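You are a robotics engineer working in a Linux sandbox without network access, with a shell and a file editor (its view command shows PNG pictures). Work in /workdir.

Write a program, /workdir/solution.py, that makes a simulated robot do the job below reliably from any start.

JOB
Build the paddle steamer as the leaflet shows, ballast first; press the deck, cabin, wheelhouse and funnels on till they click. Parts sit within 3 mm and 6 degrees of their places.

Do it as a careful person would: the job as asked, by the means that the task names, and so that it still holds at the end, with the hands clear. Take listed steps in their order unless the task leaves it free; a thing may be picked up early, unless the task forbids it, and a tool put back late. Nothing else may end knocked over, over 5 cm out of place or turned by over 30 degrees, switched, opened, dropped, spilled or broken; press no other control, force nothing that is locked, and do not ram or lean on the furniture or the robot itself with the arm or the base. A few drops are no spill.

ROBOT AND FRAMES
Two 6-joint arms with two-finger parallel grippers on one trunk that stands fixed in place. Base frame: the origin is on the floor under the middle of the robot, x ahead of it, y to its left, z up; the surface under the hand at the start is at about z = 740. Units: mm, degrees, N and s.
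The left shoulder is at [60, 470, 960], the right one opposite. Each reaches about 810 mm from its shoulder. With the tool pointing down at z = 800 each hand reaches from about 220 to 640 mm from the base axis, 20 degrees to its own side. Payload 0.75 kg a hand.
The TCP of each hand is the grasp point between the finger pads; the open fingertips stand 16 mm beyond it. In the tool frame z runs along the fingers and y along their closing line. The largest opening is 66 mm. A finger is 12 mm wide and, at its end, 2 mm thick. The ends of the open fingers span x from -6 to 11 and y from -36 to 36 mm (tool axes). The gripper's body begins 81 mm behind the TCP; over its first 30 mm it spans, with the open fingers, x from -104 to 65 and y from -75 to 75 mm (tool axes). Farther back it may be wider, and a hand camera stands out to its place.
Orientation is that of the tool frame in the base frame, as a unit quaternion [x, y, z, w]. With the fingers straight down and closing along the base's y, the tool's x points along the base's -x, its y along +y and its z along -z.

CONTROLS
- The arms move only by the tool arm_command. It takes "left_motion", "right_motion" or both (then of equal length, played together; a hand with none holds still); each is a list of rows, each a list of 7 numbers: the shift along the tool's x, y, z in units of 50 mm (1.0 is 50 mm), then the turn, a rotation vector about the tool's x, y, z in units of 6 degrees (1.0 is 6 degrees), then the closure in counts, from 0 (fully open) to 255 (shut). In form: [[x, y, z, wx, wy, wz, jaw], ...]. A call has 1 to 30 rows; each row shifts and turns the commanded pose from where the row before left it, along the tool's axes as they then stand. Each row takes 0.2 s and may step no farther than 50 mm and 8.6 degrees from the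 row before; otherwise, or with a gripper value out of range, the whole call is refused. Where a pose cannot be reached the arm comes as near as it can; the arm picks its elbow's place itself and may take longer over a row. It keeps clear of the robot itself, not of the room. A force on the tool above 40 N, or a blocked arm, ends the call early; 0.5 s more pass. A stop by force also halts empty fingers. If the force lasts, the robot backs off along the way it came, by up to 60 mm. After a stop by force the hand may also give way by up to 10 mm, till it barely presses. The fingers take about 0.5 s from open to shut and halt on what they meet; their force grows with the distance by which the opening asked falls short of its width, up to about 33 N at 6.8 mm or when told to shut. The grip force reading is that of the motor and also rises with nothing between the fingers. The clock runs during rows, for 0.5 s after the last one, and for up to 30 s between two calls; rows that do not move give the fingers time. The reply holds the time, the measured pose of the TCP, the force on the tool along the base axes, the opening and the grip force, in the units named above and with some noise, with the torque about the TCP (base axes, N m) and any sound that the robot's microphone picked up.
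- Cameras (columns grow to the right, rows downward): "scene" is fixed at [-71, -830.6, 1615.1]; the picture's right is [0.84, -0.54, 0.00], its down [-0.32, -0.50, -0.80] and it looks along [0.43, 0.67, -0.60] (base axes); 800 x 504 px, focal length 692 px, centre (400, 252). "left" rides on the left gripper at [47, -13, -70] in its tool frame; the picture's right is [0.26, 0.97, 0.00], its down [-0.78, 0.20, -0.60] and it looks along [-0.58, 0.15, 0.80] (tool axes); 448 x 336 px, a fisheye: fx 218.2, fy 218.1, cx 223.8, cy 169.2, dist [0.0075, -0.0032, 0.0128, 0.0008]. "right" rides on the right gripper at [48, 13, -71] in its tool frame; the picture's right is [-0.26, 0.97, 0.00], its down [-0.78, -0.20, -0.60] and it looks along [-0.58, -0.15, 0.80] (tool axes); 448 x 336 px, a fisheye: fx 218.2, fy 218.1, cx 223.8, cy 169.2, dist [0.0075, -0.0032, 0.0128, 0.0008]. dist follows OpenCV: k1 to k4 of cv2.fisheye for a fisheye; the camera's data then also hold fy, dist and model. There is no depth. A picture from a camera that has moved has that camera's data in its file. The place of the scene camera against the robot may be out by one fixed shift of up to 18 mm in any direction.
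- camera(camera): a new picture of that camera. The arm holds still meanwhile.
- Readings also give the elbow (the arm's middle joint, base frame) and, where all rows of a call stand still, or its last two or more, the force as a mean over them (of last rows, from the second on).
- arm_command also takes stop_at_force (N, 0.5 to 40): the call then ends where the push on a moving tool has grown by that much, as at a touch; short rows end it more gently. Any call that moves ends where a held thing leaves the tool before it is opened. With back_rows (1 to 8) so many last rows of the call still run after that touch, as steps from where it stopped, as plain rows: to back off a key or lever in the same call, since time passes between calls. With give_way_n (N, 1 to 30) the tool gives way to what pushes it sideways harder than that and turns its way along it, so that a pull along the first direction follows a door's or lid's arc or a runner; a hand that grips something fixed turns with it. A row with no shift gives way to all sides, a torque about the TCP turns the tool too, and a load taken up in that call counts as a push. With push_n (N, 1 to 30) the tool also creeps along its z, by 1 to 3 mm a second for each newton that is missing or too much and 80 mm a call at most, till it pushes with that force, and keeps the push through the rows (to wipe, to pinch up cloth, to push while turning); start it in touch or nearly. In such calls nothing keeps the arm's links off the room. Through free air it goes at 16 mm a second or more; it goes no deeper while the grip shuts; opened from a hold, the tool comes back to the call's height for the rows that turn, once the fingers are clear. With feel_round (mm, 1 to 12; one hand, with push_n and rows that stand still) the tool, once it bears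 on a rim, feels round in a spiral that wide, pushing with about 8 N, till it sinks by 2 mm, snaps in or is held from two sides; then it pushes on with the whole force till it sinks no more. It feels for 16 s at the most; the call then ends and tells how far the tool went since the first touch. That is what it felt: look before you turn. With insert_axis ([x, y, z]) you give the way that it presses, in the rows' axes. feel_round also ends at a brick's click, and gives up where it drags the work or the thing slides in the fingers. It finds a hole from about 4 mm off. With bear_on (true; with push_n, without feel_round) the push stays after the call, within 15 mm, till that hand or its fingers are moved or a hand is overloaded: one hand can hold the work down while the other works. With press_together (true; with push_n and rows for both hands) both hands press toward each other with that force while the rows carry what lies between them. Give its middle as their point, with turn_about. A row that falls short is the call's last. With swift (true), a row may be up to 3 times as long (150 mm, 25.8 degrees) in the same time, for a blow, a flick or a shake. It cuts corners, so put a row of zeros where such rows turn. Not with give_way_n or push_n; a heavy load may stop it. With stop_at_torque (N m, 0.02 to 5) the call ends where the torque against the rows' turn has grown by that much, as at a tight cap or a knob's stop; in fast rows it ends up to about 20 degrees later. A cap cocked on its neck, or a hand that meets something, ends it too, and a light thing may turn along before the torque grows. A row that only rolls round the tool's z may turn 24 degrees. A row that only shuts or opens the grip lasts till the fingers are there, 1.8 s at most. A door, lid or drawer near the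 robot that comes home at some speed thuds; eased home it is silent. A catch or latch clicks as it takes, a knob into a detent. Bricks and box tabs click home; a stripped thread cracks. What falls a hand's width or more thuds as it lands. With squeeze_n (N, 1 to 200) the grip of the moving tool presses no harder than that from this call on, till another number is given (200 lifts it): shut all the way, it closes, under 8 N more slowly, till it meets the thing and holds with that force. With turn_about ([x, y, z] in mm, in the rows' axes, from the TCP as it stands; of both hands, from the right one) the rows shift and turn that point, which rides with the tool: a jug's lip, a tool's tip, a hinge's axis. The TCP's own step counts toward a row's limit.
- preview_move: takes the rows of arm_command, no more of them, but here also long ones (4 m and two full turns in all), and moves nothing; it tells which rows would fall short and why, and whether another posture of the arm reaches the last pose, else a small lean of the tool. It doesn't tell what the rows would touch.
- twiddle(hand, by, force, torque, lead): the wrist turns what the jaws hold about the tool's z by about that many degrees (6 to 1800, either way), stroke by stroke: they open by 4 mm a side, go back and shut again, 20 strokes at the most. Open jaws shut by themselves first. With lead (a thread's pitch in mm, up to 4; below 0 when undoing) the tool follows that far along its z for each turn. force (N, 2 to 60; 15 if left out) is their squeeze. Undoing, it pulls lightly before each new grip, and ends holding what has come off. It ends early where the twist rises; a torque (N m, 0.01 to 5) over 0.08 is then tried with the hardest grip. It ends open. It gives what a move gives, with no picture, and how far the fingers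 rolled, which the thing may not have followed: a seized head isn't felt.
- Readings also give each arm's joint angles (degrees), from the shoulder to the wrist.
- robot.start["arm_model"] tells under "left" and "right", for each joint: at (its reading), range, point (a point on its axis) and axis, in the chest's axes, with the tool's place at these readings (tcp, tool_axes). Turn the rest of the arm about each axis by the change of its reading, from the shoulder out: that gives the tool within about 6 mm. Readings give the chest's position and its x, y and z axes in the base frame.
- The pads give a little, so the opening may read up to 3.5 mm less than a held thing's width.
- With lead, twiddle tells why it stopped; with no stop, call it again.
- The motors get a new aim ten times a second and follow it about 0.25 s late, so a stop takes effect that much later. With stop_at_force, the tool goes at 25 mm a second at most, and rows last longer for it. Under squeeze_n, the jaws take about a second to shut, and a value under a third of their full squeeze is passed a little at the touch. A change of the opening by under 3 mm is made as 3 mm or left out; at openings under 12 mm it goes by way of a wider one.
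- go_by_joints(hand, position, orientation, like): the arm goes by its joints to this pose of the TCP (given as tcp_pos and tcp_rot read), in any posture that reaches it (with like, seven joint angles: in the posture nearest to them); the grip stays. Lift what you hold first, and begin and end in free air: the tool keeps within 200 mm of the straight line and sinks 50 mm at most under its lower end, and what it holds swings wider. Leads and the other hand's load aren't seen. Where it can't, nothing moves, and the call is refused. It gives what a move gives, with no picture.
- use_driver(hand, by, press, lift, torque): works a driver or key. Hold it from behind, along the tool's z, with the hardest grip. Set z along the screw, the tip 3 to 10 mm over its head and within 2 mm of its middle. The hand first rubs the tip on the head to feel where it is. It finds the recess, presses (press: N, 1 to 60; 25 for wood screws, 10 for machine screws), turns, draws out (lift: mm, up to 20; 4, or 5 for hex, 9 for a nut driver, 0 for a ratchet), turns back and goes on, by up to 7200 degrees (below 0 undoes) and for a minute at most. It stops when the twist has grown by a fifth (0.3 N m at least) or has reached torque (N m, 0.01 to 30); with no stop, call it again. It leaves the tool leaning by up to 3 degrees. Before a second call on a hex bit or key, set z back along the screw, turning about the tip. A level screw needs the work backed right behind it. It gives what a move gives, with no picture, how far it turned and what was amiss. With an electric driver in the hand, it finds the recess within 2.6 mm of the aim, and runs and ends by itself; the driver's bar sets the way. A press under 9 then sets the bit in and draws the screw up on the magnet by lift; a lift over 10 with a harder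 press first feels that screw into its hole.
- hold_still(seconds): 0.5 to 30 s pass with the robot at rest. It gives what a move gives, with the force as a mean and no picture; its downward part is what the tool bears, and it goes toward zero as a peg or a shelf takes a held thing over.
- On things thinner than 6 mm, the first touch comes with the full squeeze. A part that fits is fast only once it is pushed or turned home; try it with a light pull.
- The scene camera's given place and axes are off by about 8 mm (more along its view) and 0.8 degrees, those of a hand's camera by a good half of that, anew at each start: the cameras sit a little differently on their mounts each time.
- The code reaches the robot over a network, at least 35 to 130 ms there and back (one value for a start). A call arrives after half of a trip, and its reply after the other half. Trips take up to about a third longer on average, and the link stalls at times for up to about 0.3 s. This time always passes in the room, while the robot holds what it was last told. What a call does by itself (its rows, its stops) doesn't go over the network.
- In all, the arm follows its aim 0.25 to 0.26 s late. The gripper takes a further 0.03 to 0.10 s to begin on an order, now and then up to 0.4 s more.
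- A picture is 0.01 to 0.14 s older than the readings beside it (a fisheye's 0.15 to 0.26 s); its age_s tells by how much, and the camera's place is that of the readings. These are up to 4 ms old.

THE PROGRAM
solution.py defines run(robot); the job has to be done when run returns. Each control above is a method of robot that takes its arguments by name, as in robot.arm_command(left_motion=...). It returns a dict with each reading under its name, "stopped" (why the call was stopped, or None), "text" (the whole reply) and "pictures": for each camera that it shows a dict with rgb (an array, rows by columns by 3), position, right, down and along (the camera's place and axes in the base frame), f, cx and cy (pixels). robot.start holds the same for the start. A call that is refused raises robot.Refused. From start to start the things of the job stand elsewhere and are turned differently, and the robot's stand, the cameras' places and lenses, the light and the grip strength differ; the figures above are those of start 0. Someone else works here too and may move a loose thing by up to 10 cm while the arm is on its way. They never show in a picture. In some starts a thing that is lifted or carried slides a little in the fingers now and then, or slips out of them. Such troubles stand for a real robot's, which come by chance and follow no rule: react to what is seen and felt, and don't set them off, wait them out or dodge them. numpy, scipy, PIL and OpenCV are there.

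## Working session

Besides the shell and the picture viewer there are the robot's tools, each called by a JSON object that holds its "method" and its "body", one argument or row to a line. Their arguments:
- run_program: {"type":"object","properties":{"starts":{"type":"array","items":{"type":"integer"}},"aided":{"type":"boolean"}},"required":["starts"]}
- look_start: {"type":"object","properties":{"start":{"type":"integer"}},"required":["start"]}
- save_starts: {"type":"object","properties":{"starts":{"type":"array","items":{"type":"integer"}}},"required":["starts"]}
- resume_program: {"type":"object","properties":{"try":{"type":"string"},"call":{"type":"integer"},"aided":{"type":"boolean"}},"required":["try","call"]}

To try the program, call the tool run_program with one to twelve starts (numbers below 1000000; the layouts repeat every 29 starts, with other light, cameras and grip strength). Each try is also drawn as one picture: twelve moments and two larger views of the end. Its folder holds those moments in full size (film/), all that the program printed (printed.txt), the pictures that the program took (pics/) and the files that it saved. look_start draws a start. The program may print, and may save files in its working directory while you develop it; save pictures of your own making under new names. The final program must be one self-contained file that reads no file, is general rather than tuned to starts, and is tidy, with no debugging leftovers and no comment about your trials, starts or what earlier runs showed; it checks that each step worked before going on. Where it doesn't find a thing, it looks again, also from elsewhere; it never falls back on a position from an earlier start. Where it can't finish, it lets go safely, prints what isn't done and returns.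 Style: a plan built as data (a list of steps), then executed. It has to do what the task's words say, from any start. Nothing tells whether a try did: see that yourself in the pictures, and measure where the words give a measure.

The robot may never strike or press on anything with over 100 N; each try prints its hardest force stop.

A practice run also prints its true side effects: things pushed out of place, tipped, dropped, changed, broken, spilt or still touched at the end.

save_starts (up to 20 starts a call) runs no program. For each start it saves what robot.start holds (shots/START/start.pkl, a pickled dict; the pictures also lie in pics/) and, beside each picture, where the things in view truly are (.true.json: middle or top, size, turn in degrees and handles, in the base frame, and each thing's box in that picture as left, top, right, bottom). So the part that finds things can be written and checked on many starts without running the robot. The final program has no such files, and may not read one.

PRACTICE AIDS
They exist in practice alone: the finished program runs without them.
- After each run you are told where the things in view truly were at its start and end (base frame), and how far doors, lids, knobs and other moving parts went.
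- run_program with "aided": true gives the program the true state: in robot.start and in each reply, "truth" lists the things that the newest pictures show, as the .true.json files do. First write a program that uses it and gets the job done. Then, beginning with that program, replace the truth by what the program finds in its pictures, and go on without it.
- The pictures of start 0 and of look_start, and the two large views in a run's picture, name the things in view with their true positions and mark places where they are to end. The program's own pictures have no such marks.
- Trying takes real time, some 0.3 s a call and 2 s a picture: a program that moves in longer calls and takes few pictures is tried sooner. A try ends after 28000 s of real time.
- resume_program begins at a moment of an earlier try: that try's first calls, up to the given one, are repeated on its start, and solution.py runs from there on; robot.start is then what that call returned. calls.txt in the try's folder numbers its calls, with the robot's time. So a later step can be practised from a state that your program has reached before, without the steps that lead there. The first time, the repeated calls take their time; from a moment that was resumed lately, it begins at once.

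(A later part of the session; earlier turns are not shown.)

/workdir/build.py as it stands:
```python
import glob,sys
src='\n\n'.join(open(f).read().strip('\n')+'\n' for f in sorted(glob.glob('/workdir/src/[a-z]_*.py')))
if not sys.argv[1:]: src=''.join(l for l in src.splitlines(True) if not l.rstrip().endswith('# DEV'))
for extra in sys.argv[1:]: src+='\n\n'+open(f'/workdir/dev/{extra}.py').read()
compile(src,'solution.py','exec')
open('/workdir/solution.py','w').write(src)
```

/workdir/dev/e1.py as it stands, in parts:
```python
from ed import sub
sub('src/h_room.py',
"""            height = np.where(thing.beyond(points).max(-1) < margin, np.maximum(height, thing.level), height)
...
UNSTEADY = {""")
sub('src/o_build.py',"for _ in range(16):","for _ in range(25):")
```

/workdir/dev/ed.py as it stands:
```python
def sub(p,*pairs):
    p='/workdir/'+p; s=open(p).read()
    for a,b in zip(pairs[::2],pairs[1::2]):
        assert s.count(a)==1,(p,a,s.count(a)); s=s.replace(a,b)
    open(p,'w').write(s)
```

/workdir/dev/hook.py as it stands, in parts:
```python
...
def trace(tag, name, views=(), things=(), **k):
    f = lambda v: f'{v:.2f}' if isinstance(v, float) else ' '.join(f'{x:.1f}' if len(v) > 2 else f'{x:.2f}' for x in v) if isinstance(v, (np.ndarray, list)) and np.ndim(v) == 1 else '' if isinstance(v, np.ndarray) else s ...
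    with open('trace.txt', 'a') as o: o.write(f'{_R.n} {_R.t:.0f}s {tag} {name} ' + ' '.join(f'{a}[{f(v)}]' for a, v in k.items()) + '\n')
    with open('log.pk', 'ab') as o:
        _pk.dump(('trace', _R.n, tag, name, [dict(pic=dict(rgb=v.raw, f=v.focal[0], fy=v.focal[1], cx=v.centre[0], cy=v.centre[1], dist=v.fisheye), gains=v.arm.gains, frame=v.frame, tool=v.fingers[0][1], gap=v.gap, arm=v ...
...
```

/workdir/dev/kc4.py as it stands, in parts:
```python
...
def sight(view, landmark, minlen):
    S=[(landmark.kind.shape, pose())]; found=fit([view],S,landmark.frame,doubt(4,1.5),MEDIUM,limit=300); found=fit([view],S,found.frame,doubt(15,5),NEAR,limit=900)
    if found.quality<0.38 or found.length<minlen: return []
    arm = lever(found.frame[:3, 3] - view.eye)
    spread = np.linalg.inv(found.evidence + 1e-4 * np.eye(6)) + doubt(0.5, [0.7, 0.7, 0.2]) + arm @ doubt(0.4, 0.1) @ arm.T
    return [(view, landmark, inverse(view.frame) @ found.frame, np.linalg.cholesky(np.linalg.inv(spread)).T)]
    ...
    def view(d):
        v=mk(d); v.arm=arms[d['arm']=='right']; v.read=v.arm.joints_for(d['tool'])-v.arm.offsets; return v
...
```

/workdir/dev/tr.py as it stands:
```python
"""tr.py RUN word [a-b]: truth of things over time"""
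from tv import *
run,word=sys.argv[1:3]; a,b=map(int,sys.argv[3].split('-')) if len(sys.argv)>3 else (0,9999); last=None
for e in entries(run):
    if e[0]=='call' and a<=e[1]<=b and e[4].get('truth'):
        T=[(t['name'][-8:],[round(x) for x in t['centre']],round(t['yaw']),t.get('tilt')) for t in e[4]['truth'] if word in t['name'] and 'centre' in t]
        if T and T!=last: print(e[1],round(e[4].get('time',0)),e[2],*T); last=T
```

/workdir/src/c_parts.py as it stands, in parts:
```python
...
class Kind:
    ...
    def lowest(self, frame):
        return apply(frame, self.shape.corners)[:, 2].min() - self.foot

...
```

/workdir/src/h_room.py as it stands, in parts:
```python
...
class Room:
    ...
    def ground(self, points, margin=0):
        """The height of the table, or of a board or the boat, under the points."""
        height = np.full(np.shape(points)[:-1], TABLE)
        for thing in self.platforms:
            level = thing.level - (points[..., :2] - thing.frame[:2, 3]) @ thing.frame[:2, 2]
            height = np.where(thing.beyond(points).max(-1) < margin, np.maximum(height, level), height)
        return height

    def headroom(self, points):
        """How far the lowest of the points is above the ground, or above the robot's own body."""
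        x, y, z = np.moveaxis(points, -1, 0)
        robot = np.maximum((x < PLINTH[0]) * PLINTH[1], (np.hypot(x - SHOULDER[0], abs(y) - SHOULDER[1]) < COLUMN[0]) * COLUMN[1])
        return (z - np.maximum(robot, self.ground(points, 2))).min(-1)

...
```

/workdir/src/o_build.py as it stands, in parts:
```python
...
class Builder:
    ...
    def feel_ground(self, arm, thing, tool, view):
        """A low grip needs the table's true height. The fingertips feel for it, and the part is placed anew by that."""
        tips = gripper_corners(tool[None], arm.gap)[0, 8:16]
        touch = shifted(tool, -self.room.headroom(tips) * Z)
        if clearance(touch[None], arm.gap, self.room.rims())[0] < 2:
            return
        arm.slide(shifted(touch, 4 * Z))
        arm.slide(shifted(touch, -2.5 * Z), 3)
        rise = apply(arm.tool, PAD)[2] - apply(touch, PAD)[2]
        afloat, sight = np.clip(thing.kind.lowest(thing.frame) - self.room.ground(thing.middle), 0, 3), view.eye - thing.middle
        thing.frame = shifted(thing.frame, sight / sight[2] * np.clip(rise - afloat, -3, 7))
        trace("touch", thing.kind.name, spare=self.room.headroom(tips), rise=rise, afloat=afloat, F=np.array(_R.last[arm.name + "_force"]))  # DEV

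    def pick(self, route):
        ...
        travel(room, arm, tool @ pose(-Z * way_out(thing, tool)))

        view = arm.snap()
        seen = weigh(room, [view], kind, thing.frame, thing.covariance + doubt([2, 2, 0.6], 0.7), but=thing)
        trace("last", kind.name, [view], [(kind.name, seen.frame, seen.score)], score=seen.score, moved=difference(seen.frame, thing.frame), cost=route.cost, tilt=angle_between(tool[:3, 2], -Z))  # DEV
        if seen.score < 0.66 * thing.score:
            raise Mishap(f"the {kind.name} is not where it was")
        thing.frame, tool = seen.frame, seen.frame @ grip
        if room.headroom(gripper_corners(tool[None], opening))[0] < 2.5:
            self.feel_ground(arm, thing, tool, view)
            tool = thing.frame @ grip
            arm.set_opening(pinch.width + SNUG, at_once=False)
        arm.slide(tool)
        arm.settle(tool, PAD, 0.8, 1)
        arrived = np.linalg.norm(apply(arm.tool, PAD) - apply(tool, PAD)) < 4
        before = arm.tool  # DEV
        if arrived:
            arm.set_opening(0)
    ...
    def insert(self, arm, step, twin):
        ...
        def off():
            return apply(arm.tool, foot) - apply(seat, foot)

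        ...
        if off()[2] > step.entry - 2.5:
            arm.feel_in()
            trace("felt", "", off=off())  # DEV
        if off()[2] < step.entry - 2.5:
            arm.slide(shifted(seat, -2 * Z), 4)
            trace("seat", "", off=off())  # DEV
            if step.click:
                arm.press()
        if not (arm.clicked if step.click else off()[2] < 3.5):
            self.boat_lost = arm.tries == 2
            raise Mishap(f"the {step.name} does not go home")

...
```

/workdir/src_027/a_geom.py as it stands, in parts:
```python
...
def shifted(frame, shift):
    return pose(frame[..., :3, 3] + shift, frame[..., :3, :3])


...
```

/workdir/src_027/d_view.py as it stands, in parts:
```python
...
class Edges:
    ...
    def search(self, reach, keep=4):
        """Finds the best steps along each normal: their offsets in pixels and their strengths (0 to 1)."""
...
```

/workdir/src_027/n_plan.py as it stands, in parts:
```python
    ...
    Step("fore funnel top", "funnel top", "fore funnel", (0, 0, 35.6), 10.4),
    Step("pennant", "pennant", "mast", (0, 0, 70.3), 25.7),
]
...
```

```bash
cd /workdir && cat dev/hook.py && python build.py hook && echo /workdir/runs/027_start62/cp483.pk > resume.txt && echo "wheelhouse" > stop.txt
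```

```text
import pickle as _pk, os as _os, time as _time
np.set_printoptions(suppress=True, precision=2, linewidth=200)
def _dump(o):
    if isinstance(o, Kind): return ('K', o.name)
    if isinstance(o, _Proxy): return ('R',)
    if isinstance(o, (Builder, Room, Arm, Thing, Pinch)):
        if id(o) in _seen: return ('ref', id(o))
        _seen.add(id(o)); return ('O', type(o).__name__, id(o), {k: _dump(v) for k, v in vars(o).items() if k not in ('views', 'sounds')})
    if isinstance(o, list): return ('L', [_dump(x) for x in o])
    if isinstance(o, dict): return ('D', {k: _dump(v) for k, v in o.items()})
    return ('V', o)
def _load(d, robot, memo):
    if d[0] == 'K': return KINDS[d[1]]
    if d[0] == 'R': return robot
    if d[0] == 'ref': return memo[d[1]]
    if d[0] == 'O':
        o = memo[d[2]] = object.__new__(globals()[d[1]]); o.clicked = False
        for k, v in d[3].items(): setattr(o, k, _load(v, robot, memo))
        return o
    if d[0] == 'L': return [_load(x, robot, memo) for x in d[1]]
    if d[0] == 'D': return {k: _load(v, robot, memo) for k, v in d[1].items()}
    return d[1]
class _Proxy:
    def __init__(s, robot): s.robot, s.start, s.Refused, s.n, s.t, s.last = robot, robot.start, robot.Refused, 0, robot.start['time'], robot.start; s.mark, s.step = 10**6, None
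    def __getattr__(s, name):
        def call(**k):
            if s.n - getattr(s, 'mark') > 260: raise _Stop
            s.n += 1; r = getattr(s.robot, name)(**k); s.t = r.get('time', s.t); s.last = r
            with open('log.pk', 'ab') as f: _pk.dump(('call', s.n, name, k, {a: b for a, b in r.items() if a != 'pictures'}), f)
            heard = [l for l in r['text'].split('\n') if any(w in l.lower() for w in ('heard', 'sound', 'click', 'thud', 'microphone'))]
            if heard or r.get('stopped'): trace('  !', f"{r.get('stopped') or ''} {heard}"[:200])
            return r
        return call
def trace(tag, name, views=(), things=(), **k):
    f = lambda v: f'{v:.2f}' if isinstance(v, float) else ' '.join(f'{x:.1f}' if len(v) > 2 else f'{x:.2f}' for x in v) if isinstance(v, (np.ndarray, list)) and np.ndim(v) == 1 else '' if isinstance(v, np.ndarray) else str(v)
    with open('trace.txt', 'a') as o: o.write(f'{_R.n} {_R.t:.0f}s {tag} {name} ' + ' '.join(f'{a}[{f(v)}]' for a, v in k.items()) + '\n')
    with open('log.pk', 'ab') as o:
        _pk.dump(('trace', _R.n, tag, name, [dict(pic=dict(rgb=v.raw, f=v.focal[0], fy=v.focal[1], cx=v.centre[0], cy=v.centre[1], dist=v.fisheye), gains=v.arm.gains, frame=v.frame, tool=v.fingers[0][1], gap=v.gap, arm=v.arm.name) for v in views], list(things), k), o)
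def checkpoint(builder, step):
    global _seen; _seen = set()
    if _R.step != step.name: _R.mark, _R.step = _R.n, step.name
    _pk.dump((_dump(builder), step.name), open(f'cp{_R.n}.pk', 'wb')); trace('==', step.name, cpu=_time.process_time() - _T0)
    if _os.path.exists('/workdir/stop.txt') and (step.name in open('/workdir/stop.txt').read().split('\n') or 'now' in open('/workdir/stop.txt').read()): raise _Stop
class _Stop(Exception): pass
_run, _survey, _Builder, _carry = run, survey, Builder, Builder.carry_out
def run(robot):
    global _R, survey, Builder, _T0
    _R = _Proxy(robot); _T0 = _time.process_time()
    if robot.start['time'] > 5:
        path = open('/workdir/resume.txt').read().strip(); state, name = _pk.load(open(path, 'rb')); _R.n = int(path.split('cp')[-1][:-3])
        b = _load(state, _R, {}); survey = _Builder.count_parts = lambda *a: None; _Builder.__init__ = lambda s, r: vars(s).update(vars(b))
    try: _run(_R)
    except _Stop: pass
    print(f'calls {_R.n} time {_R.t:.0f} cpu {_time.process_time() - _T0:.0f}')
_aim = Builder.aim
def _biased(self, arm, step, twin):
    seat, view = _aim(self, arm, step, twin)
    return (shifted(seat, np.array(eval(open('/workdir/bias.txt').read()))) if _os.path.exists('/workdir/bias.txt') else seat), view
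Builder.aim = _biased
```

{"method": "resume_program", "body": {
  "try": "027_start62",
  "call": 483,
  "aided": true
}}

```text
start 62: the program ran to its end; ended at 1103 s after 77 calls; force stops 0; side effects: none; picture: runs/029_start62/film.png
truly, at the start (base frame, mm): toy steamer hull middle [482.0, 13.0, 760.0], turned -48.0 degrees; ballast block middle [540.0, 338.0, 758.0], turned -81.0 degrees; ballast block middle [540.0, 286.0, 758.0], turned 3.0 degrees; paddle wheel middle [530.0, 434.0, 774.0], turned -81.0 degrees; funnel top middle [580.0, -195.0, 755.0], turned -90.0 degrees; toy lifebuoy middle [500.0, -195.0, 760.0], turned -90.0 degrees; toy barrel middle [491.0, -424.0, 754.0], turned 88.0 degrees; funnel top middle [580.0, -275.0, 755.0], turned -90.0 degrees; toy lifebuoy middle [500.0, -275.0, 760.0], turned -90.0 degrees; toy barrel middle [241.0, -314.0, 754.0], turned 51.0 degrees; toy mast middle [610.0, -360.0, 796.0], turned -90.0 degrees; toy pennant middle [433.0, -338.0, 759.0], turned -169.0 degrees; steamer deck middle [744.0, 393.0, 761.0], turned -81.0 degrees; steamer cabin middle [631.0, 433.0, 770.0], turned -81.0 degrees; wheelhouse middle [614.0, 270.0, 763.0], turned -53.0 degrees; steamer funnel middle [572.0, -238.0, 758.0], turned -69.0 degrees
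truly, at the end (base frame, mm): toy steamer hull middle [280.0, -22.0, 760.0], turned -90.0 degrees; ballast block middle [281.0, -56.0, 754.0], turned -90.0 degrees; ballast block middle [280.0, 17.0, 754.0], turned 90.0 degrees; paddle wheel middle [280.0, 94.0, 770.0], turned 90.0 degrees; funnel top middle [580.0, -195.0, 755.0], turned -90.0 degrees; toy lifebuoy middle [256.0, 42.0, 783.0], turned 91.0 degrees; toy barrel middle [258.0, -91.0, 792.0], turned -16.0 degrees; funnel top middle [580.0, -275.0, 755.0], turned -90.0 degrees; toy lifebuoy middle [304.0, 42.0, 783.0], turned 15.0 degrees; toy barrel middle [302.0, -90.0, 792.0], turned -38.0 degrees; toy mast middle [610.0, -360.0, 796.0], turned -90.0 degrees; toy pennant middle [433.0, -338.0, 759.0], turned -169.0 degrees; steamer deck middle [280.0, -46.0, 781.0], turned -90.0 degrees; steamer cabin middle [280.0, -22.0, 800.0], turned -90.0 degrees; wheelhouse middle [614.0, 270.0, 763.0], turned -53.0 degrees; steamer funnel middle [281.0, 9.0, 831.0], turned -76.0 degrees
calls 560 time 1103 cpu 16
```

```bash
cd /workdir && cut -c1-200 runs/029_start62/trace.txt; echo /workdir/runs/027_start62/cp505.pk > resume.txt
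```

```text
483 951s == fore funnel cpu[0.00]
489 966s board  q[0.63] length[95.48] moved[-0.4 2.3 0.0 -0.0 0.0 -0.2]
489 966s board  q[0.68] length[924.61] moved[-1.8 -1.3 -0.0 0.0 -0.0 0.0]
489 966s find funnel score[1.38]
493 979s last funnel score[1.34] moved[-0.1 -0.5 0.7 0.0 0.1 -0.1] cost[127.53] tilt[34.30]
496 983s grip funnel gap[18.70] width[20] miss[-1.2 1.1 -1.4 -0.0 0.1 0.2] shut[0.1 -0.1 -0.1 0.0 0.0 0.0]
499 991s held funnel best[0] q[1.4 1.3 1.3 1.3 1.1 1.1] change[0.1 -0.2 0.1 -0.1 -0.3 -0.3] grip[] plumb[0.1 -0.6 0.8]
499 991s put funnel tilt[22.10] at[340.0 -437.0 750.0]
502 996s down  miss[0.4 0.0 0.1 0.2 -0.2 -0.3]
505 1000s == fore funnel cpu[5.27]
510 1009s board  q[0.00] length[0.00] moved[0.0 0.0 0.0 0.0 -0.0 -0.0]
510 1009s board  q[0.57] length[331.53] moved[3.9 4.8 -0.0 0.0 0.0 -0.0]
510 1009s find funnel score[1.44]
513 1021s last funnel score[1.33] moved[-1.2 -1.5 -1.1 -0.4 -0.0 -0.2] cost[4.87] tilt[37.55]
516 1026s touch funnel spare[2.08] rise[0.53] afloat[0.00] F[-5.2 -2.3 7.4]
519 1030s grip funnel gap[18.50] width[20] miss[0.1 0.1 -0.2 -0.1 -0.1 0.1] shut[0.1 -0.0 -0.0 0.0 0.1 -0.0]
523 1041s held funnel best[1] q[1.4 1.4 1.4 1.4 1.2 1.2] change[-0.4 -0.2 2.3 -0.1 0.5 -0.2] grip[] plumb[-0.6 -0.0 0.8]
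523 1041s put funnel tilt[52.96] at[420.0 -460.0 740.0]
526 1045s down  miss[0.8 0.4 -0.6 -0.3 -0.3 -0.0]
529 1049s == fore funnel cpu[10.13]
534 1060s board  q[0.35] length[20.72] moved[0.2 -0.1 -0.0 -0.0 -0.0 -0.0]
534 1060s board  q[0.58] length[778.06] moved[-3.9 0.4 -0.0 -0.0 -0.0 0.2]
534 1060s find funnel score[1.31]
537 1067s last funnel score[1.29] moved[-0.1 -0.3 -0.3 -0.3 -0.3 0.8] cost[0.31] tilt[0.13]
541 1073s grip funnel gap[18.50] width[20] miss[0.2 -0.4 -0.8 -0.3 0.1 0.3] shut[0.4 -0.4 -0.1 0.1 0.2 -0.4]
545 1083s held funnel best[0] q[1.5 1.4 1.4 1.4 1.2 1.1] change[-0.1 -0.1 0.3 0.2 -0.5 0.0] grip[] plumb[0.0 0.0 1.0]
545 1083s boat  q[0.43] length[570.42] moved[-0.5 0.3 0.6 0.1 -0.1 -0.3] z[2.06]
545 1083s aim fore funnel off[-1.9 -0.9 37.2 -0.6 0.3 0.6]
550 1089s held funnel best[0] q[1.3 1.3 1.2 1.0 1.0 1.0] change[-0.2 -0.1 0.3 0.2 -0.2 0.0] grip[] plumb[0.0 0.0 1.0]
550 1089s boat  q[0.43] length[593.82] moved[-0.6 -0.1 0.0 0.1 0.1 -0.2] z[2.06]
550 1089s aim fore funnel off[0.5 0.7 20.7 0.5 0.2 0.1]
553 1093s over  off[0.2 0.1 20.7]
554 1095s in  off[0.5 0.5 11.5] want[9.80]
555 1098s seat  off[0.5 0.2 2.2]
556 1098s   !  ['heard: snap'] 
556 1098s press  push[10] F[-0.9 0.8 9.9] went[-0.4 0.1 -1.1 0.0 -0.0 0.0]
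560 1103s boat  q[0.48] length[737.21] moved[-0.1 -1.1 0.1 -0.1 0.0 0.2] z[2.17]
560 1103s == wheelhouse cpu[15.59]
```

{"method": "resume_program", "body": {
  "try": "027_start62",
  "call": 499,
  "aided": true
}}

```text
start 62: the program ran to its end; ended at 1208 s after 106 calls; force stops 0; side effects: none; picture: runs/030_start62/film.png
truly, at the start (base frame, mm): toy steamer hull middle [482.0, 13.0, 760.0], turned -48.0 degrees; ballast block middle [540.0, 338.0, 758.0], turned -81.0 degrees; ballast block middle [540.0, 286.0, 758.0], turned 3.0 degrees; paddle wheel middle [530.0, 434.0, 774.0], turned -81.0 degrees; funnel top middle [580.0, -195.0, 755.0], turned -90.0 degrees; toy lifebuoy middle [500.0, -195.0, 760.0], turned -90.0 degrees; toy barrel middle [491.0, -424.0, 754.0], turned 88.0 degrees; funnel top middle [580.0, -275.0, 755.0], turned -90.0 degrees; toy lifebuoy middle [500.0, -275.0, 760.0], turned -90.0 degrees; toy barrel middle [241.0, -314.0, 754.0], turned 51.0 degrees; toy mast middle [610.0, -360.0, 796.0], turned -90.0 degrees; toy pennant middle [433.0, -338.0, 759.0], turned -169.0 degrees; steamer deck middle [744.0, 393.0, 761.0], turned -81.0 degrees; steamer cabin middle [631.0, 433.0, 770.0], turned -81.0 degrees; wheelhouse middle [614.0, 270.0, 763.0], turned -53.0 degrees; steamer funnel middle [572.0, -238.0, 758.0], turned -69.0 degrees
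truly, at the end (base frame, mm): toy steamer hull middle [281.0, -21.0, 760.0], turned -90.0 degrees; paddle wheel middle [281.0, 95.0, 770.0], turned 89.0 degrees; funnel top middle [579.0, -195.0, 755.0], turned -90.0 degrees; toy lifebuoy middle [256.0, 43.0, 783.0], turned 91.0 degrees; toy barrel middle [258.0, -90.0, 792.0], turned -16.0 degrees; funnel top middle [579.0, -275.0, 755.0], turned -90.0 degrees; toy lifebuoy middle [305.0, 43.0, 783.0], turned 15.0 degrees; toy barrel middle [303.0, -89.0, 792.0], turned -38.0 degrees; toy mast middle [609.0, -360.0, 796.0], turned -90.0 degrees; toy pennant middle [433.0, -338.0, 759.0], turned -169.0 degrees; steamer deck middle [281.0, -45.0, 781.0], turned -90.0 degrees; steamer cabin middle [281.0, -21.0, 800.0], turned -90.0 degrees; wheelhouse middle [614.0, 270.0, 763.0], turned -53.0 degrees; steamer funnel middle [281.0, 10.0, 831.0], turned -76.0 degrees; steamer funnel middle [281.0, -17.0, 831.0], turned 149.0 degrees; small toy parts board middle [539.0, -280.0, 751.0], turned -90.0 degrees
fore funnel: the fingers missed the funnel
fore funnel: the fingers missed the funnel
calls 611 time 1208 cpu 26
```

```bash
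cd /workdir && cut -c1-200 runs/030_start62/trace.txt | head -32; echo /workdir/runs/027_start61/cp725.pk > resume.txt; rm stop.txt
```

```text
505 985s == fore funnel cpu[0.00]
512 1000s board  q[0.62] length[91.52] moved[-0.3 2.0 0.0 -0.0 0.0 -0.2]
512 1000s board  q[0.68] length[915.69] moved[-3.1 -1.0 -0.0 0.0 0.0 0.3]
512 1000s find funnel score[1.34]
516 1017s last funnel score[1.34] moved[-0.2 -0.5 0.8 0.6 0.8 -0.2] cost[329.92] tilt[42.18]
519 1022s touch funnel spare[-0.82] rise[3.27] afloat[0.26] F[3.2 1.0 -0.3]
521 1025s grip funnel gap[0.00] width[13.40] miss[-0.4 -0.1 -1.5 -0.1 0.2 0.3] shut[-1.7 0.6 -0.7 0.0 -0.3 -0.3]
523 1028s MISHAP the fingers missed the funnel 
523 1028s == fore funnel cpu[5.39]
529 1041s board  q[0.61] length[96.07] moved[-0.5 2.8 0.0 -0.0 0.0 -0.1]
529 1041s board  q[0.67] length[918.42] moved[0.1 0.2 -0.0 0.0 0.0 0.0]
529 1041s find funnel score[1.44]
532 1054s last funnel score[1.05] moved[0.7 0.0 0.9 0.0 -0.2 -0.4] cost[614.36] tilt[43.67]
535 1058s grip funnel gap[35.60] width[20] miss[-5.4 1.5 -2.7 0.1 -0.4 0.2] shut[0.0 0.0 0.0 0.0 0.0 0.0]
537 1061s MISHAP the fingers missed the funnel 
537 1061s == fore funnel cpu[10.19]
543 1077s board  q[0.63] length[93.67] moved[-0.4 2.5 0.0 -0.0 0.0 -0.2]
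543 1077s board  q[0.67] length[885.21] moved[-0.0 -0.2 -0.0 0.0 0.0 0.0]
543 1077s find funnel score[1.44]
546 1088s last funnel score[1.28] moved[-0.5 0.4 0.7 -0.0 0.1 -0.1] cost[727.22] tilt[41.38]
549 1092s grip funnel gap[18.50] width[20] miss[-0.2 -0.8 -1.1 0.1 -0.1 0.1] shut[-0.2 -0.1 -0.2 -0.0 -0.1 -0.0]
552 1100s held funnel best[0] q[1.5 1.4 1.4 1.4 1.2 1.2] change[-0.4 0.2 0.5 -0.5 -0.6 0.7] grip[] plumb[-0.4 0.5 0.8]
552 1100s put funnel tilt[30.35] at[340.0 -437.0 750.0]
555 1104s down  miss[1.9 -0.6 -0.3 0.3 -0.3 -0.2]
558 1109s == fore funnel cpu[15.48]
563 1119s board  q[0.53] length[163.32] moved[0.2 0.6 0.0 -0.0 0.0 -0.0]
563 1119s board  q[0.61] length[487.03] moved[2.7 5.3 -0.0 -0.0 0.0 0.1]
563 1119s find funnel score[1.42]
566 1129s last funnel score[1.34] moved[-1.2 -1.7 -1.0 -0.4 0.0 -0.1] cost[4.86] tilt[37.46]
569 1134s touch funnel spare[2.18] rise[0.67] afloat[0.00] F[-3.1 -2.1 3.9]
571 1137s grip funnel gap[18.50] width[20] miss[-0.9 0.2 0.6 0.0 0.0 -0.0] shut[0.2 0.2 0.0 -0.0 0.0 0.1]
575 1147s held funnel best[1] q[1.0 1.4 1.4 1.4 1.2 1.2] change[1.3 -0.1 3.7 -0.1 -2.2 -0.3] grip[] plumb[-0.6 0.0 0.8]
```

{"method": "resume_program", "body": {
  "try": "027_start61",
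  "call": 725,
  "aided": true
}}

```text
start 61: the program ran to its end; ended at 1632 s after 107 calls; force stops 0; side effects: none; picture: runs/031_start61/film.png
truly, at the start (base frame, mm): toy steamer hull middle [490.0, 67.0, 760.0], turned -148.0 degrees; ballast block middle [460.0, 494.0, 750.0], turned -99.0 degrees; ballast block middle [521.0, 324.0, 758.0], turned 86.0 degrees; paddle wheel middle [543.0, 446.0, 774.0], turned -90.0 degrees; funnel top middle [561.0, -211.0, 755.0], turned 116.0 degrees; toy lifebuoy middle [500.0, -195.0, 760.0], turned -90.0 degrees; toy barrel middle [427.0, -366.0, 762.0], turned 57.0 degrees; funnel top middle [624.0, -203.0, 755.0], turned 151.0 degrees; toy lifebuoy middle [500.0, -275.0, 760.0], turned -90.0 degrees; toy barrel middle [355.0, -392.0, 750.0], turned -83.0 degrees; toy mast middle [610.0, -360.0, 796.0], turned -90.0 degrees; toy pennant middle [363.0, -273.0, 744.0], turned 82.0 degrees; steamer deck middle [749.0, 373.0, 761.0], turned -90.0 degrees; steamer cabin middle [643.0, 430.0, 770.0], turned -90.0 degrees; wheelhouse middle [612.0, 288.0, 763.0], turned 25.0 degrees; steamer funnel middle [663.0, -234.0, 758.0], turned -112.0 degrees
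truly, at the end (base frame, mm): toy steamer hull middle [278.0, -22.0, 760.0], turned -89.0 degrees; ballast block middle [279.0, -55.0, 754.0], turned -90.0 degrees; paddle wheel middle [278.0, 95.0, 770.0], turned -90.0 degrees; toy barrel middle [257.0, -89.0, 792.0], turned -106.0 degrees; toy barrel middle [302.0, -89.0, 792.0], turned 72.0 degrees; toy mast middle [279.0, -124.0, 826.0], turned 81.0 degrees; toy pennant middle [279.0, -111.0, 859.0], turned -89.0 degrees; steamer deck middle [279.0, -46.0, 781.0], turned -89.0 degrees; wheelhouse middle [279.0, -50.0, 823.0], turned -89.0 degrees; small toy parts board middle [538.0, -280.0, 751.0], turned -90.0 degrees; large toy parts board middle [649.0, 375.0, 746.0], turned -90.0 degrees
pennant: the fingers missed the pennant
pennant: the fingers missed the pennant
pennant: the fingers missed the pennant
pennant: the pennant does not go home
The paddle steamer is built.
calls 832 time 1632 cpu 18
```

```bash
cd /workdir && grep -v board runs/031_start61/trace.txt | cut -c1-200 | head -70; cd dev; export OMP_NUM_THREADS=1; python tr.py 031_start61 pennant | head -40
```

```text
725 1408s == pennant cpu[0.00]
730 1419s find pennant score[1.34]
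733 1426s last pennant score[1.39] moved[0.4 0.8 -2.0 -1.3 4.4 1.1] cost[7.92] tilt[36.43]
737 1431s grip pennant gap[0.00] width[12] miss[0.5 -0.1 -3.5 -0.5 -0.1 -0.1] shut[2.6 0.5 -3.0 -0.4 0.3 -0.1]
739 1434s MISHAP the fingers missed the pennant 
739 1434s == pennant cpu[2.01]
744 1444s find pennant score[1.43]
747 1452s last pennant score[1.45] moved[0.2 -1.4 0.2 0.9 1.3 0.5] cost[9.15] tilt[44.42]
750 1456s grip pennant gap[22.20] width[12] miss[-0.6 1.4 -5.3 0.7 0.3 -0.1] shut[0.0 -0.0 0.0 -0.0 -0.0 0.0]
752 1459s MISHAP the fingers missed the pennant 
752 1459s == pennant cpu[4.10]
757 1470s find pennant score[1.40]
760 1478s last pennant score[1.46] moved[0.4 -0.2 -0.2 -0.1 0.4 0.3] cost[10.93] tilt[39.16]
763 1482s grip pennant gap[21.80] width[12] miss[0.5 0.2 -4.6 -0.7 0.0 -0.1] shut[-0.0 0.0 0.0 0.0 -0.0 -0.0]
765 1484s MISHAP the fingers missed the pennant 
765 1484s == pennant cpu[6.13]
770 1494s find pennant score[1.40]
773 1502s last pennant score[1.37] moved[0.6 -0.9 -0.3 0.4 0.3 0.3] cost[11.78] tilt[46.34]
777 1507s grip pennant gap[11.10] width[12] miss[0.1 0.9 -3.3 0.4 0.1 -0.1] shut[-0.0 -0.0 0.0 -0.0 0.0 0.1]
781 1522s held pennant best[0] q[1.4 1.4 1.4 1.4 1.2 1.2] change[0.5 0.1 0.2 0.1 -0.3 0.6] grip[] plumb[0.7 -0.3 0.7]
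781 1522s put pennant tilt[45.40] at[411.6 -468.4 762.0]
784 1526s down  miss[1.0 0.3 4.4 0.4 -0.3 0.1]
787 1530s == pennant cpu[8.50]
792 1542s find pennant score[1.41]
795 1551s last pennant score[1.49] moved[-0.6 -0.2 0.5 -0.7 0.4 -0.0] cost[0.45] tilt[0.61]
798 1555s grip pennant gap[11.50] width[12] miss[0.6 -0.2 -0.3 0.0 0.3 -0.1] shut[-1.0 -1.0 -0.2 0.3 -0.3 0.0]
801 1562s held pennant best[0] q[1.3 1.3 1.3 1.3 1.1 1.1] change[-0.2 0.3 0.2 0.2 -0.0 -0.2] grip[] plumb[-0.0 0.0 1.0]
801 1562s boat  q[0.30] length[533.08] moved[1.7 3.0 0.7 0.6 0.0 -0.2] z[0.12]
801 1562s parent mast q[0.64] moved[-0.1 -0.3 -0.0 -0.1 -0.4 0.0]
801 1562s aim pennant off[-3.3 -2.1 46.8 -0.7 0.1 0.5]
806 1568s held pennant best[0] q[1.4 1.3 1.3 1.3 1.1 1.1] change[-0.2 0.2 0.2 0.2 0.1 -0.2] grip[] plumb[-0.0 0.0 1.0]
806 1568s boat  q[0.32] length[560.47] moved[0.6 1.0 -0.2 0.2 -0.1 -0.1] z[-0.11]
806 1568s parent mast q[0.59] moved[0.0 -0.3 -0.0 -0.1 -0.4 -0.0]
806 1568s aim pennant off[-0.4 -0.5 30.8 -0.7 0.0 -0.0]
807 1570s over  off[0.3 0.3 30.8]
808 1572s in  off[2.4 5.3 29.2] want[20.70]
809 1589s felt  off[0.3 1.0 29.4]
809 1589s MISHAP the pennant does not go home 
809 1589s == pennant cpu[11.23]
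812 1593s held pennant best[0] q[1.3 1.3 1.3 1.3 1.1 1.1] change[-0.3 0.3 0.3 0.2 0.1 -0.2] grip[] plumb[-0.0 0.0 1.0]
812 1593s boat  q[0.30] length[572.60] moved[-0.5 -1.2 -0.2 -0.2 0.1 0.0] z[-0.26]
812 1593s parent mast q[0.55] moved[-0.1 -0.2 -0.0 -0.1 -0.5 0.0]
812 1593s aim pennant off[0.2 0.1 47.9 0.2 0.3 0.4]
815 1596s held pennant best[0] q[1.4 1.3 1.3 1.3 1.1 1.1] change[-0.2 0.3 0.3 0.2 0.1 -0.1] grip[] plumb[-0.0 0.0 1.0]
815 1596s boat  q[0.32] length[555.47] moved[-0.3 0.3 0.6 0.1 0.0 0.1] z[0.31]
815 1596s parent mast q[0.59] moved[-0.1 -0.3 -0.0 -0.1 -0.6 0.0]
815 1596s aim pennant off[0.5 -0.3 30.4 -0.3 0.2 0.0]
816 1598s over  off[0.1 -0.1 30.4]
817 1600s in  off[1.2 0.9 21.1] want[20.70]
818 1602s seat  off[0.8 1.7 2.8]
821 1605s boat  q[0.32] length[621.75] moved[0.2 -0.0 -0.5 -0.2 -0.1 0.1] z[-0.14]
821 1605s parent mast q[0.67] moved[-0.1 -0.3 -0.0 0.1 -0.4 0.0]
821 1605s check pennant score[1.33] off[0.1 -0.4 1.1 -1.6 -0.2 -0.4]
829 1619s boat  q[0.39] length[2275.83] moved[-0.4 -1.2 -0.4 -0.1 0.0 -0.1] z[-0.58]
829 1619s check paddle wheel score[1.36] off[0.5 -0.1 -0.2 -0.1 -0.4 0.1]
829 1619s boat  q[0.39] length[3097.03] moved[-0.5 -1.1 0.1 -0.1 0.1 -0.0] z[-0.50]
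829 1619s check port barrel score[1.23] off[0.1 0.2 0.9 0.8 0.3 -0.0]
829 1619s boat  q[0.39] length[3083.52] moved[-0.0 -0.0 -0.0 -0.0 0.0 0.0] z[-0.55]
829 1619s boat  q[0.39] length[3083.51] moved[0.0 -0.0 -0.0 0.0 -0.0 0.0] z[-0.55]
829 1619s check port lifebuoy score[0.87] off[-0.4 -0.4 1.1 0.3 0.1 0.0]
829 1619s boat  q[0.39] length[3083.52] moved[0.0 -0.0 -0.0 -0.0 -0.0 -0.0] z[-0.55]
829 1619s boat  q[0.36] length[2129.74] moved[0.2 -0.8 -0.0 -0.0 0.1 0.0] z[-0.60]
829 1619s check mast score[1.38] off[-0.0 1.3 0.7 0.5 -0.6 -0.1]
829 1619s boat  q[0.39] length[3123.04] moved[-0.2 0.8 0.1 0.0 -0.1 -0.0] z[-0.50]
829 1619s parent funnel q[0.41] moved[-0.3 0.4 0.0 -1.9 -1.0 -0.0]
829 1619s check aft funnel top score[1.30] off[0.7 -1.0 0.8 0.6 0.1 -0.0]
829 1619s boat  q[0.39] length[3087.16] moved[-0.0 0.0 -0.0 0.0 0.0 -0.0] z[-0.55]
829 1619s parent funnel q[0.48] moved[-0.3 0.4 0.0 -1.9 -1.0 -0.0]
829 1619s check fore funnel top score[1.36] off[0.9 -1.0 0.5 1.7 -0.2 0.2]
829 1619s boat  q[0.36] length[2129.72] moved[0.2 -0.8 -0.0 -0.0 0.1 0.0] z[-0.60]
726 1413 arm_command (' pennant', [363, -273, 744], 82, 90)
737 1431 arm_command (' pennant', [359, -273, 745], 76, 89)
738 1432 arm_command (' pennant', [358, -277, 744], 75, 90)
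777 1507 arm_command (' pennant', [357, -277, 744], 73, 91)
778 1509 arm_command (' pennant', [356, -277, 775], 73, 91)
779 1516 arm_command (' pennant', [391, -384, 820], -55, 139)
780 1522 arm_command (' pennant', [412, -462, 773], -136, 178)
782 1523 go_by_joints (' pennant', [412, -461, 773], -136, 178)
783 1524 arm_command (' pennant', [413, -461, 752], -135, 179)
784 1526 arm_command (' pennant', [413, -461, 751], -135, 179)
786 1528 arm_command (' pennant', [413, -461, 751], -135, 180)
798 1555 arm_command (' pennant', [414, -462, 751], -135, 180)
799 1557 arm_command (' pennant', [413, -462, 780], -135, 180)
800 1562 arm_command (' pennant', [277, -112, 903], -89, 179)
803 1565 arm_command (' pennant', [280, -109, 886], -90, 180)
804 1567 arm_command (' pennant', [279, -111, 886], -90, 180)
805 1568 arm_command (' pennant', [280, -110, 886], -90, 180)
806 0 camera (' pennant', [280, -109, 886], -90, 180)
807 1570 arm_command (' pennant', [281, -109, 887], -90, 180)
808 1572 arm_command (' pennant', [283, -105, 885], -89, 178)
809 1589 arm_command (' pennant', [281, -108, 885], -90, 178)
810 1591 go_by_joints (' pennant', [280, -109, 885], -90, 178)
811 1593 arm_command (' pennant', [280, -110, 904], -89, 179)
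814 1596 arm_command (' pennant', [280, -111, 886], -90, 180)
815 0 camera (' pennant', [280, -110, 886], -90, 180)
816 1598 arm_command (' pennant', [280, -110, 887], -90, 180)
817 1600 arm_command (' pennant', [281, -109, 878], -90, 179)
818 1602 arm_command (' pennant', [280, -109, 859], -89, 179)
819 1603 arm_command (' pennant', [279, -111, 859], -89, 180)
```

```bash
cd /workdir/dev && export OMP_NUM_THREADS=1 && cat > q19.py <<'E'
import glob,re,sys,numpy as np,collections
names=['fore ballast','paddle wheel','port barrel','starboard barrel','port lifebuoy','starboard lifebuoy','aft funnel','mast','aft funnel top','fore funnel top','pennant']
print(names)
for d in sorted(sum([glob.glob('/workdir/runs/'+g) for g in sys.argv[1:]],[])):
    step=None; S={}; B={}; F=collections.Counter()
    for l in open(d+'/trace.txt'):
        w=l.split()
        if len(w)<3: continue
        if w[2]=='==': step=l.split('== ')[1].split(' cpu')[0]
        if w[2]=='boat': z=float(re.search(r' z\[(.*?)\]',l).group(1))
        if w[2]=='seat': S[step]=float(re.search(r'off\[(.*?)\]',l).group(1).split()[2]); B[step]=z
        if w[2]=='felt': F[step]+=1
    print(d[-11:],' '.join('%4.1f/%4.1f%s'%(S.get(n,np.nan),B.get(n,np.nan),'*' if F[n] else ' ') for n in names))
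E
python q19.py '026_*' '027_*'
```

```text
['fore ballast', 'paddle wheel', 'port barrel', 'starboard barrel', 'port lifebuoy', 'starboard lifebuoy', 'aft funnel', 'mast', 'aft funnel top', 'fore funnel top', 'pennant']
026_start43  0.8/-0.7*  0.8/-0.5   0.3/ 1.8   1.3/ 1.2   2.1/ 2.4   0.9/ 2.7   2.6/ 1.9   1.0/ 0.4   1.3/ 1.5   0.8/ 1.6   0.8/ 0.5 
026_start45  0.2/-1.5  -0.9/ 0.0   1.1/ 1.5   1.1/ 1.4   2.8/ 0.8   2.5/ 0.6   1.7/ 1.8   1.2/ 1.7  -0.4/ 1.2  -0.4/ 1.2   1.1/ 1.1 
026_start46  1.1/ 0.1* -0.8/ 0.2   0.3/-0.1  -0.0/ 0.5   2.7/-0.2   1.2/-0.2   0.9/ 0.5   2.6/-0.3   0.1/ 0.2   0.6/ 0.3   2.0/ 0.3 
026_start47 -0.2/ 0.9  -0.1/ 0.2   0.9/ 0.0   0.9/ 0.3   2.4/ 0.0   0.8/ 0.4   2.1/ 0.8   0.6/ 0.5   0.9/ 0.5  -0.0/ 0.6   1.4/ 0.5 
026_start49  0.3/ 0.1   0.4/ 0.8   0.1/ 0.4   1.6/-0.1   1.2/-0.1   2.0/-0.4   0.7/ 0.5  -0.0/ 0.7  -0.7/ 0.1  -0.2/ 0.2   0.1/-0.1 
026_start50 -0.5/ 0.9  -0.2/ 0.3   0.3/-0.4   0.4/-0.9   0.3/-0.1   1.5/ 0.1   1.7/-0.3   0.5/-0.0  -0.4/ 0.1   1.5/-0.3  -0.0/-0.2 
026_start51 -1.3/ 0.2  -0.6/-0.4   1.9/ 0.3   1.7/ 0.5   1.8/ 0.1   1.7/ 0.4   2.9/ 0.5   1.5/ 0.7   0.1/ 0.5  -0.7/ 0.7   1.5/ 0.5 
026_start53 -0.7/ 2.5  -0.5/ 2.4   1.7/ 1.1   1.6/ 0.8   2.8/ 0.2   1.4/ 0.7   2.4/ 1.5   1.6/ 0.6   1.7/ 0.8*  0.4/ 1.3   1.6/ 0.6 
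026_start55 -0.3/ 2.0  -0.1/ 1.3   0.9/ 0.4*  1.0/ 0.5   2.0/-0.8   1.8/ 0.2   2.1/ 0.3   1.5/ 0.4   1.1/ 0.1   0.6/ 0.6   0.6/ 0.6 
026_start65 -0.4/ 0.2  -0.5/ 0.3   1.2/ 0.8   0.5/ 1.0   1.0/ 0.5   1.6/ 0.2   0.7/ 1.0   1.0/ 1.4   1.0/ 1.2   1.2/ 0.9   1.2/ 0.8 
027_start58 -0.6/ 2.0  -0.7/ 1.4   1.0/ 0.7   0.6/ 0.9   1.4/ 1.2   1.1/ 0.7   1.2/ 1.4  -0.1/ 1.2   0.0/ 1.0  -0.4/ 1.2   1.8/ 0.6 
027_start59 -1.6/ 1.7  -0.7/ 0.8   0.7/-0.4   0.8/-0.6   0.1/-0.2   2.4/-0.8   0.8/-0.3   1.9/-0.6  -0.6/ 0.3* -0.3/-0.0   1.4/ 0.2 
027_start60 -1.1/ 0.2  -0.3/-0.5   1.3/-0.0   0.6/ 0.0   1.9/ 0.1   0.9/ 0.4*  3.6/ 0.4  -0.2/ 0.8*  0.6/ 0.8  -0.3/ 0.3   0.1/ 0.5 
027_start61 -1.4/-0.3  -0.7/-0.0   2.3/-1.1   0.1/-1.0   1.9/-0.0   0.7/-0.6   1.9/-0.7   1.3/ 0.1   0.0/-0.6  -0.4/-0.4   2.1/ 0.1 
027_start62 -1.0/ 1.4  -0.5/ 0.7   0.8/ 1.3   1.1/ 1.8   1.7/ 2.0   1.9/ 1.7   3.5/ 1.7   nan/ nan   nan/ nan   nan/ nan   nan/ nan 
027_start63 -0.4/ 0.0* -0.1/-0.1  -0.4/ 0.5   0.9/ 0.7   1.4/-0.2   1.5/ 0.3   2.3/ 0.9   0.7/ 1.5   0.5/ 0.3   0.7/ 0.4   0.7/ 0.8 
027_start64  0.4/-2.2  -0.2/-1.2   1.3/ 0.6   0.9/ 0.5   1.4/ 1.0*  2.9/ 0.8   0.9/ 1.2   0.2/ 0.7   0.6/ 1.1* -0.5/ 1.4   1.1/ 0.6 
027_start66 -1.3/-0.4   0.1/-0.3   0.9/ 0.1   1.1/ 0.5   2.8/ 0.4   2.0/-0.1   1.7/ 0.4   1.1/ 1.0   1.3/ 0.7   0.8/ 0.6   2.2/ 0.9 
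027_start67 -0.7/-1.8   1.0/-1.7   1.6/ 0.3   1.0/ 1.0*  1.4/ 0.7   2.1/ 0.9   2.0/ 0.6   1.0/ 1.1   1.0/ 0.3   0.3/ 0.9   1.9/ 0.5 
027_start68 -0.0/-0.6  -0.3/ 0.4  -0.0/-0.2   0.4/-0.6   0.9/-1.0   1.2/-0.3   0.3/ 0.2   0.9/ 0.1  -0.5/ 0.3  -0.7/ 0.3   0.2/-0.2 
027_start70 -1.7/ 0.9  -0.4/ 0.1   1.0/ 2.4   1.1/ 2.2   2.3/ 2.6   1.4/ 3.2   2.0/ 2.6   1.7/ 2.1   1.3/ 2.3   0.7/ 2.7   2.3/ 1.6 
027_start77 -1.0/ 1.3  -0.9/ 1.4   1.4/ 1.2   0.4/ 1.6   2.3/ 1.4   1.7/ 1.6   1.7/ 2.0*  1.6/ 1.8  -1.5/ 2.3  -0.4/ 1.9   2.5/ 0.5 
```

```bash
cd /workdir/dev && export OMP_NUM_THREADS=1 && python - <<'E'
from ed import sub
sub('src/o_build.py','''        afloat, sight = np.clip(thing.kind.lowest(thing.frame) - self.room.ground(thing.middle), 0, 3), view.eye - thing.middle
        thing.frame = shifted(thing.frame, sight / sight[2] * np.clip(rise - afloat, -3, 7))
''','''        afloat, sight = self.room.afloat(thing), view.eye - thing.middle
        thing.frame = shifted(thing.frame, sight / sight[2] * np.clip(rise - afloat, -3, 7))
''','''[0] < 2.5:
            self.feel_ground''','''[0] - room.afloat(thing) < 2.5:
            self.feel_ground''','off()[2] < 3.5','off()[2] < 4')
sub('src/h_room.py','''    def headroom(self, points):''','''    def afloat(self, thing):
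        """By how much a thing seems to hover, as far as that can be an error of the arm's height."""
        return np.clip(thing.kind.lowest(thing.frame) - self.ground(thing.middle), 0, 4)

    def headroom(self, points):''')
sub('src/n_plan.py','(0, 0, 70.3), 25.7)','(0, 0, 70.3), 26.5)')
E
cd .. && python build.py hook
```

```text
(no output)
```

{"method": "resume_program", "body": {
  "try": "027_start61",
  "call": 725,
  "aided": true
}}

```text
start 61: the program ran to its end; ended at 1544 s after 70 calls; force stops 0; side effects: none; picture: runs/032_start61/film.png
truly, at the start (base frame, mm): toy steamer hull middle [490.0, 67.0, 760.0], turned -148.0 degrees; ballast block middle [460.0, 494.0, 750.0], turned -99.0 degrees; ballast block middle [521.0, 324.0, 758.0], turned 86.0 degrees; paddle wheel middle [543.0, 446.0, 774.0], turned -90.0 degrees; funnel top middle [561.0, -211.0, 755.0], turned 116.0 degrees; toy lifebuoy middle [500.0, -195.0, 760.0], turned -90.0 degrees; toy barrel middle [427.0, -366.0, 762.0], turned 57.0 degrees; funnel top middle [624.0, -203.0, 755.0], turned 151.0 degrees; toy lifebuoy middle [500.0, -275.0, 760.0], turned -90.0 degrees; toy barrel middle [355.0, -392.0, 750.0], turned -83.0 degrees; toy mast middle [610.0, -360.0, 796.0], turned -90.0 degrees; toy pennant middle [363.0, -273.0, 744.0], turned 82.0 degrees; steamer deck middle [749.0, 373.0, 761.0], turned -90.0 degrees; steamer cabin middle [643.0, 430.0, 770.0], turned -90.0 degrees; wheelhouse middle [612.0, 288.0, 763.0], turned 25.0 degrees; steamer funnel middle [663.0, -234.0, 758.0], turned -112.0 degrees
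truly, at the end (base frame, mm): toy steamer hull middle [279.0, -22.0, 760.0], turned -89.0 degrees; paddle wheel middle [278.0, 95.0, 770.0], turned -90.0 degrees; toy lifebuoy middle [254.0, 43.0, 783.0], turned -45.0 degrees; toy mast middle [280.0, -123.0, 826.0], turned 79.0 degrees; toy pennant middle [280.0, -111.0, 859.0], turned -90.0 degrees; steamer deck middle [279.0, -46.0, 781.0], turned -89.0 degrees; wheelhouse middle [279.0, -50.0, 823.0], turned -89.0 degrees; small toy parts board middle [539.0, -280.0, 751.0], turned -90.0 degrees; large toy parts board middle [649.0, 375.0, 746.0], turned -90.0 degrees
pennant: the right arm fell short: stopped in row 2 (right hand): the held thing left the tool; the
The paddle steamer is built.
calls 795 time 1544 cpu 12
```

```bash
cd /workdir && grep -v -E "board|boat|check|parent" runs/032_start61/trace.txt | cut -c1-200 | head -70
```

```text
725 1408s == pennant cpu[0.00]
730 1418s find pennant score[1.35]
733 1425s last pennant score[1.40] moved[0.1 -0.1 -1.6 0.9 4.4 1.2] cost[8.26] tilt[37.16]
737 1430s   ! stopped in row 2 (right hand): the held thing left the tool; the commanded pose is now the measured one [] 
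737 1430s MISHAP the right arm fell short: stopped in row 2 (right hand): the held thing left the tool; the commanded pose is now the measured one 
737 1430s == pennant cpu[2.12]
743 1442s find pennant score[1.38]
746 1451s last pennant score[1.36] moved[0.6 1.5 -0.0 1.8 4.1 1.1] cost[8.20] tilt[41.96]
749 1456s touch pennant spare[3.38] rise[3.06] afloat[3.42] F[-3.1 -1.9 7.9]
752 1460s grip pennant gap[11.10] width[12] miss[0.8 0.2 0.1 0.2 0.4 0.1] shut[-0.2 -0.2 -0.2 0.0 -0.0 0.0]
756 1470s held pennant best[0] q[1.5 1.5 1.5 1.5 1.3 1.3] change[0.1 0.1 0.0 -0.0 0.1 -0.0] grip[] plumb[-0.6 0.3 0.7]
756 1470s put pennant tilt[48.25] at[416.9 -471.5 740.0]
759 1474s down  miss[1.4 -0.9 4.3 0.1 -0.2 0.2]
762 1478s == pennant cpu[4.52]
767 1488s find pennant score[1.34]
770 1495s last pennant score[1.46] moved[-0.1 -0.7 0.3 -0.5 0.2 0.5] cost[0.45] tilt[0.42]
773 1499s grip pennant gap[11.50] width[12] miss[0.7 0.3 -0.6 -0.0 0.2 0.1] shut[0.1 -0.1 -0.0 0.0 0.0 0.0]
776 1506s held pennant best[0] q[1.3 1.3 1.3 1.3 1.1 1.1] change[0.2 0.2 0.4 0.2 -0.0 -0.0] grip[] plumb[-0.0 0.0 1.0]
776 1506s aim pennant off[-2.0 -2.2 46.2 -0.6 0.6 0.2]
779 1509s held pennant best[0] q[1.4 1.3 1.3 1.4 1.1 1.1] change[0.2 0.2 0.4 0.2 -0.0 -0.0] grip[] plumb[-0.0 0.0 1.0]
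779 1509s aim pennant off[0.3 0.2 30.9 -0.1 0.1 0.2]
779 1509s over  off[0.3 0.2 30.9]
780 1511s in  off[-0.3 -1.6 21.9] want[21.50]
781 1514s seat  off[1.3 0.7 2.6]
```

```bash
cd /workdir && rm -f resume.txt stop.txt bias.txt; cp -r src src_033
```

```text
(no output)
```

{"method": "run_program", "body": {
  "starts": [90,99,106,91,89,94,96,86,95,102,103,110],
  "aided": true
}}

```text
start 90: the simulator could not run this start; take another

start 99: the simulator could not run this start; take another

start 106: the simulator could not run this start; take another

start 91: the simulator could not run this start; take another

start 89: the simulator could not run this start; take another

start 94: the simulator could not run this start; take another

start 96: the simulator could not run this start; take another

start 86: the simulator could not run this start; take another

start 95: the simulator could not run this start; take another

start 102: the simulator could not run this start; take another

start 103: the simulator could not run this start; take another

start 110: the simulator could not run this start; take another
```

```bash
cd /workdir; ls runs | tail -5; df -h . /tmp | cat; du -sh runs; free -m; python -c "import ast;ast.parse(open('solution.py').read());print('parses')"
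```

```text
033_start91
033_start94
033_start95
033_start96
033_start99
Filesystem      Size  Used Avail Use% Mounted on
/dev/vda        252G   12G   70G  14% /
/dev/vda        252G   12G   70G  14% /
8.1G	runs
               total        used        free      shared  buff/cache   available
Mem:            3984         374        3594          13         254        3610
Swap:              0           0           0
parses
```

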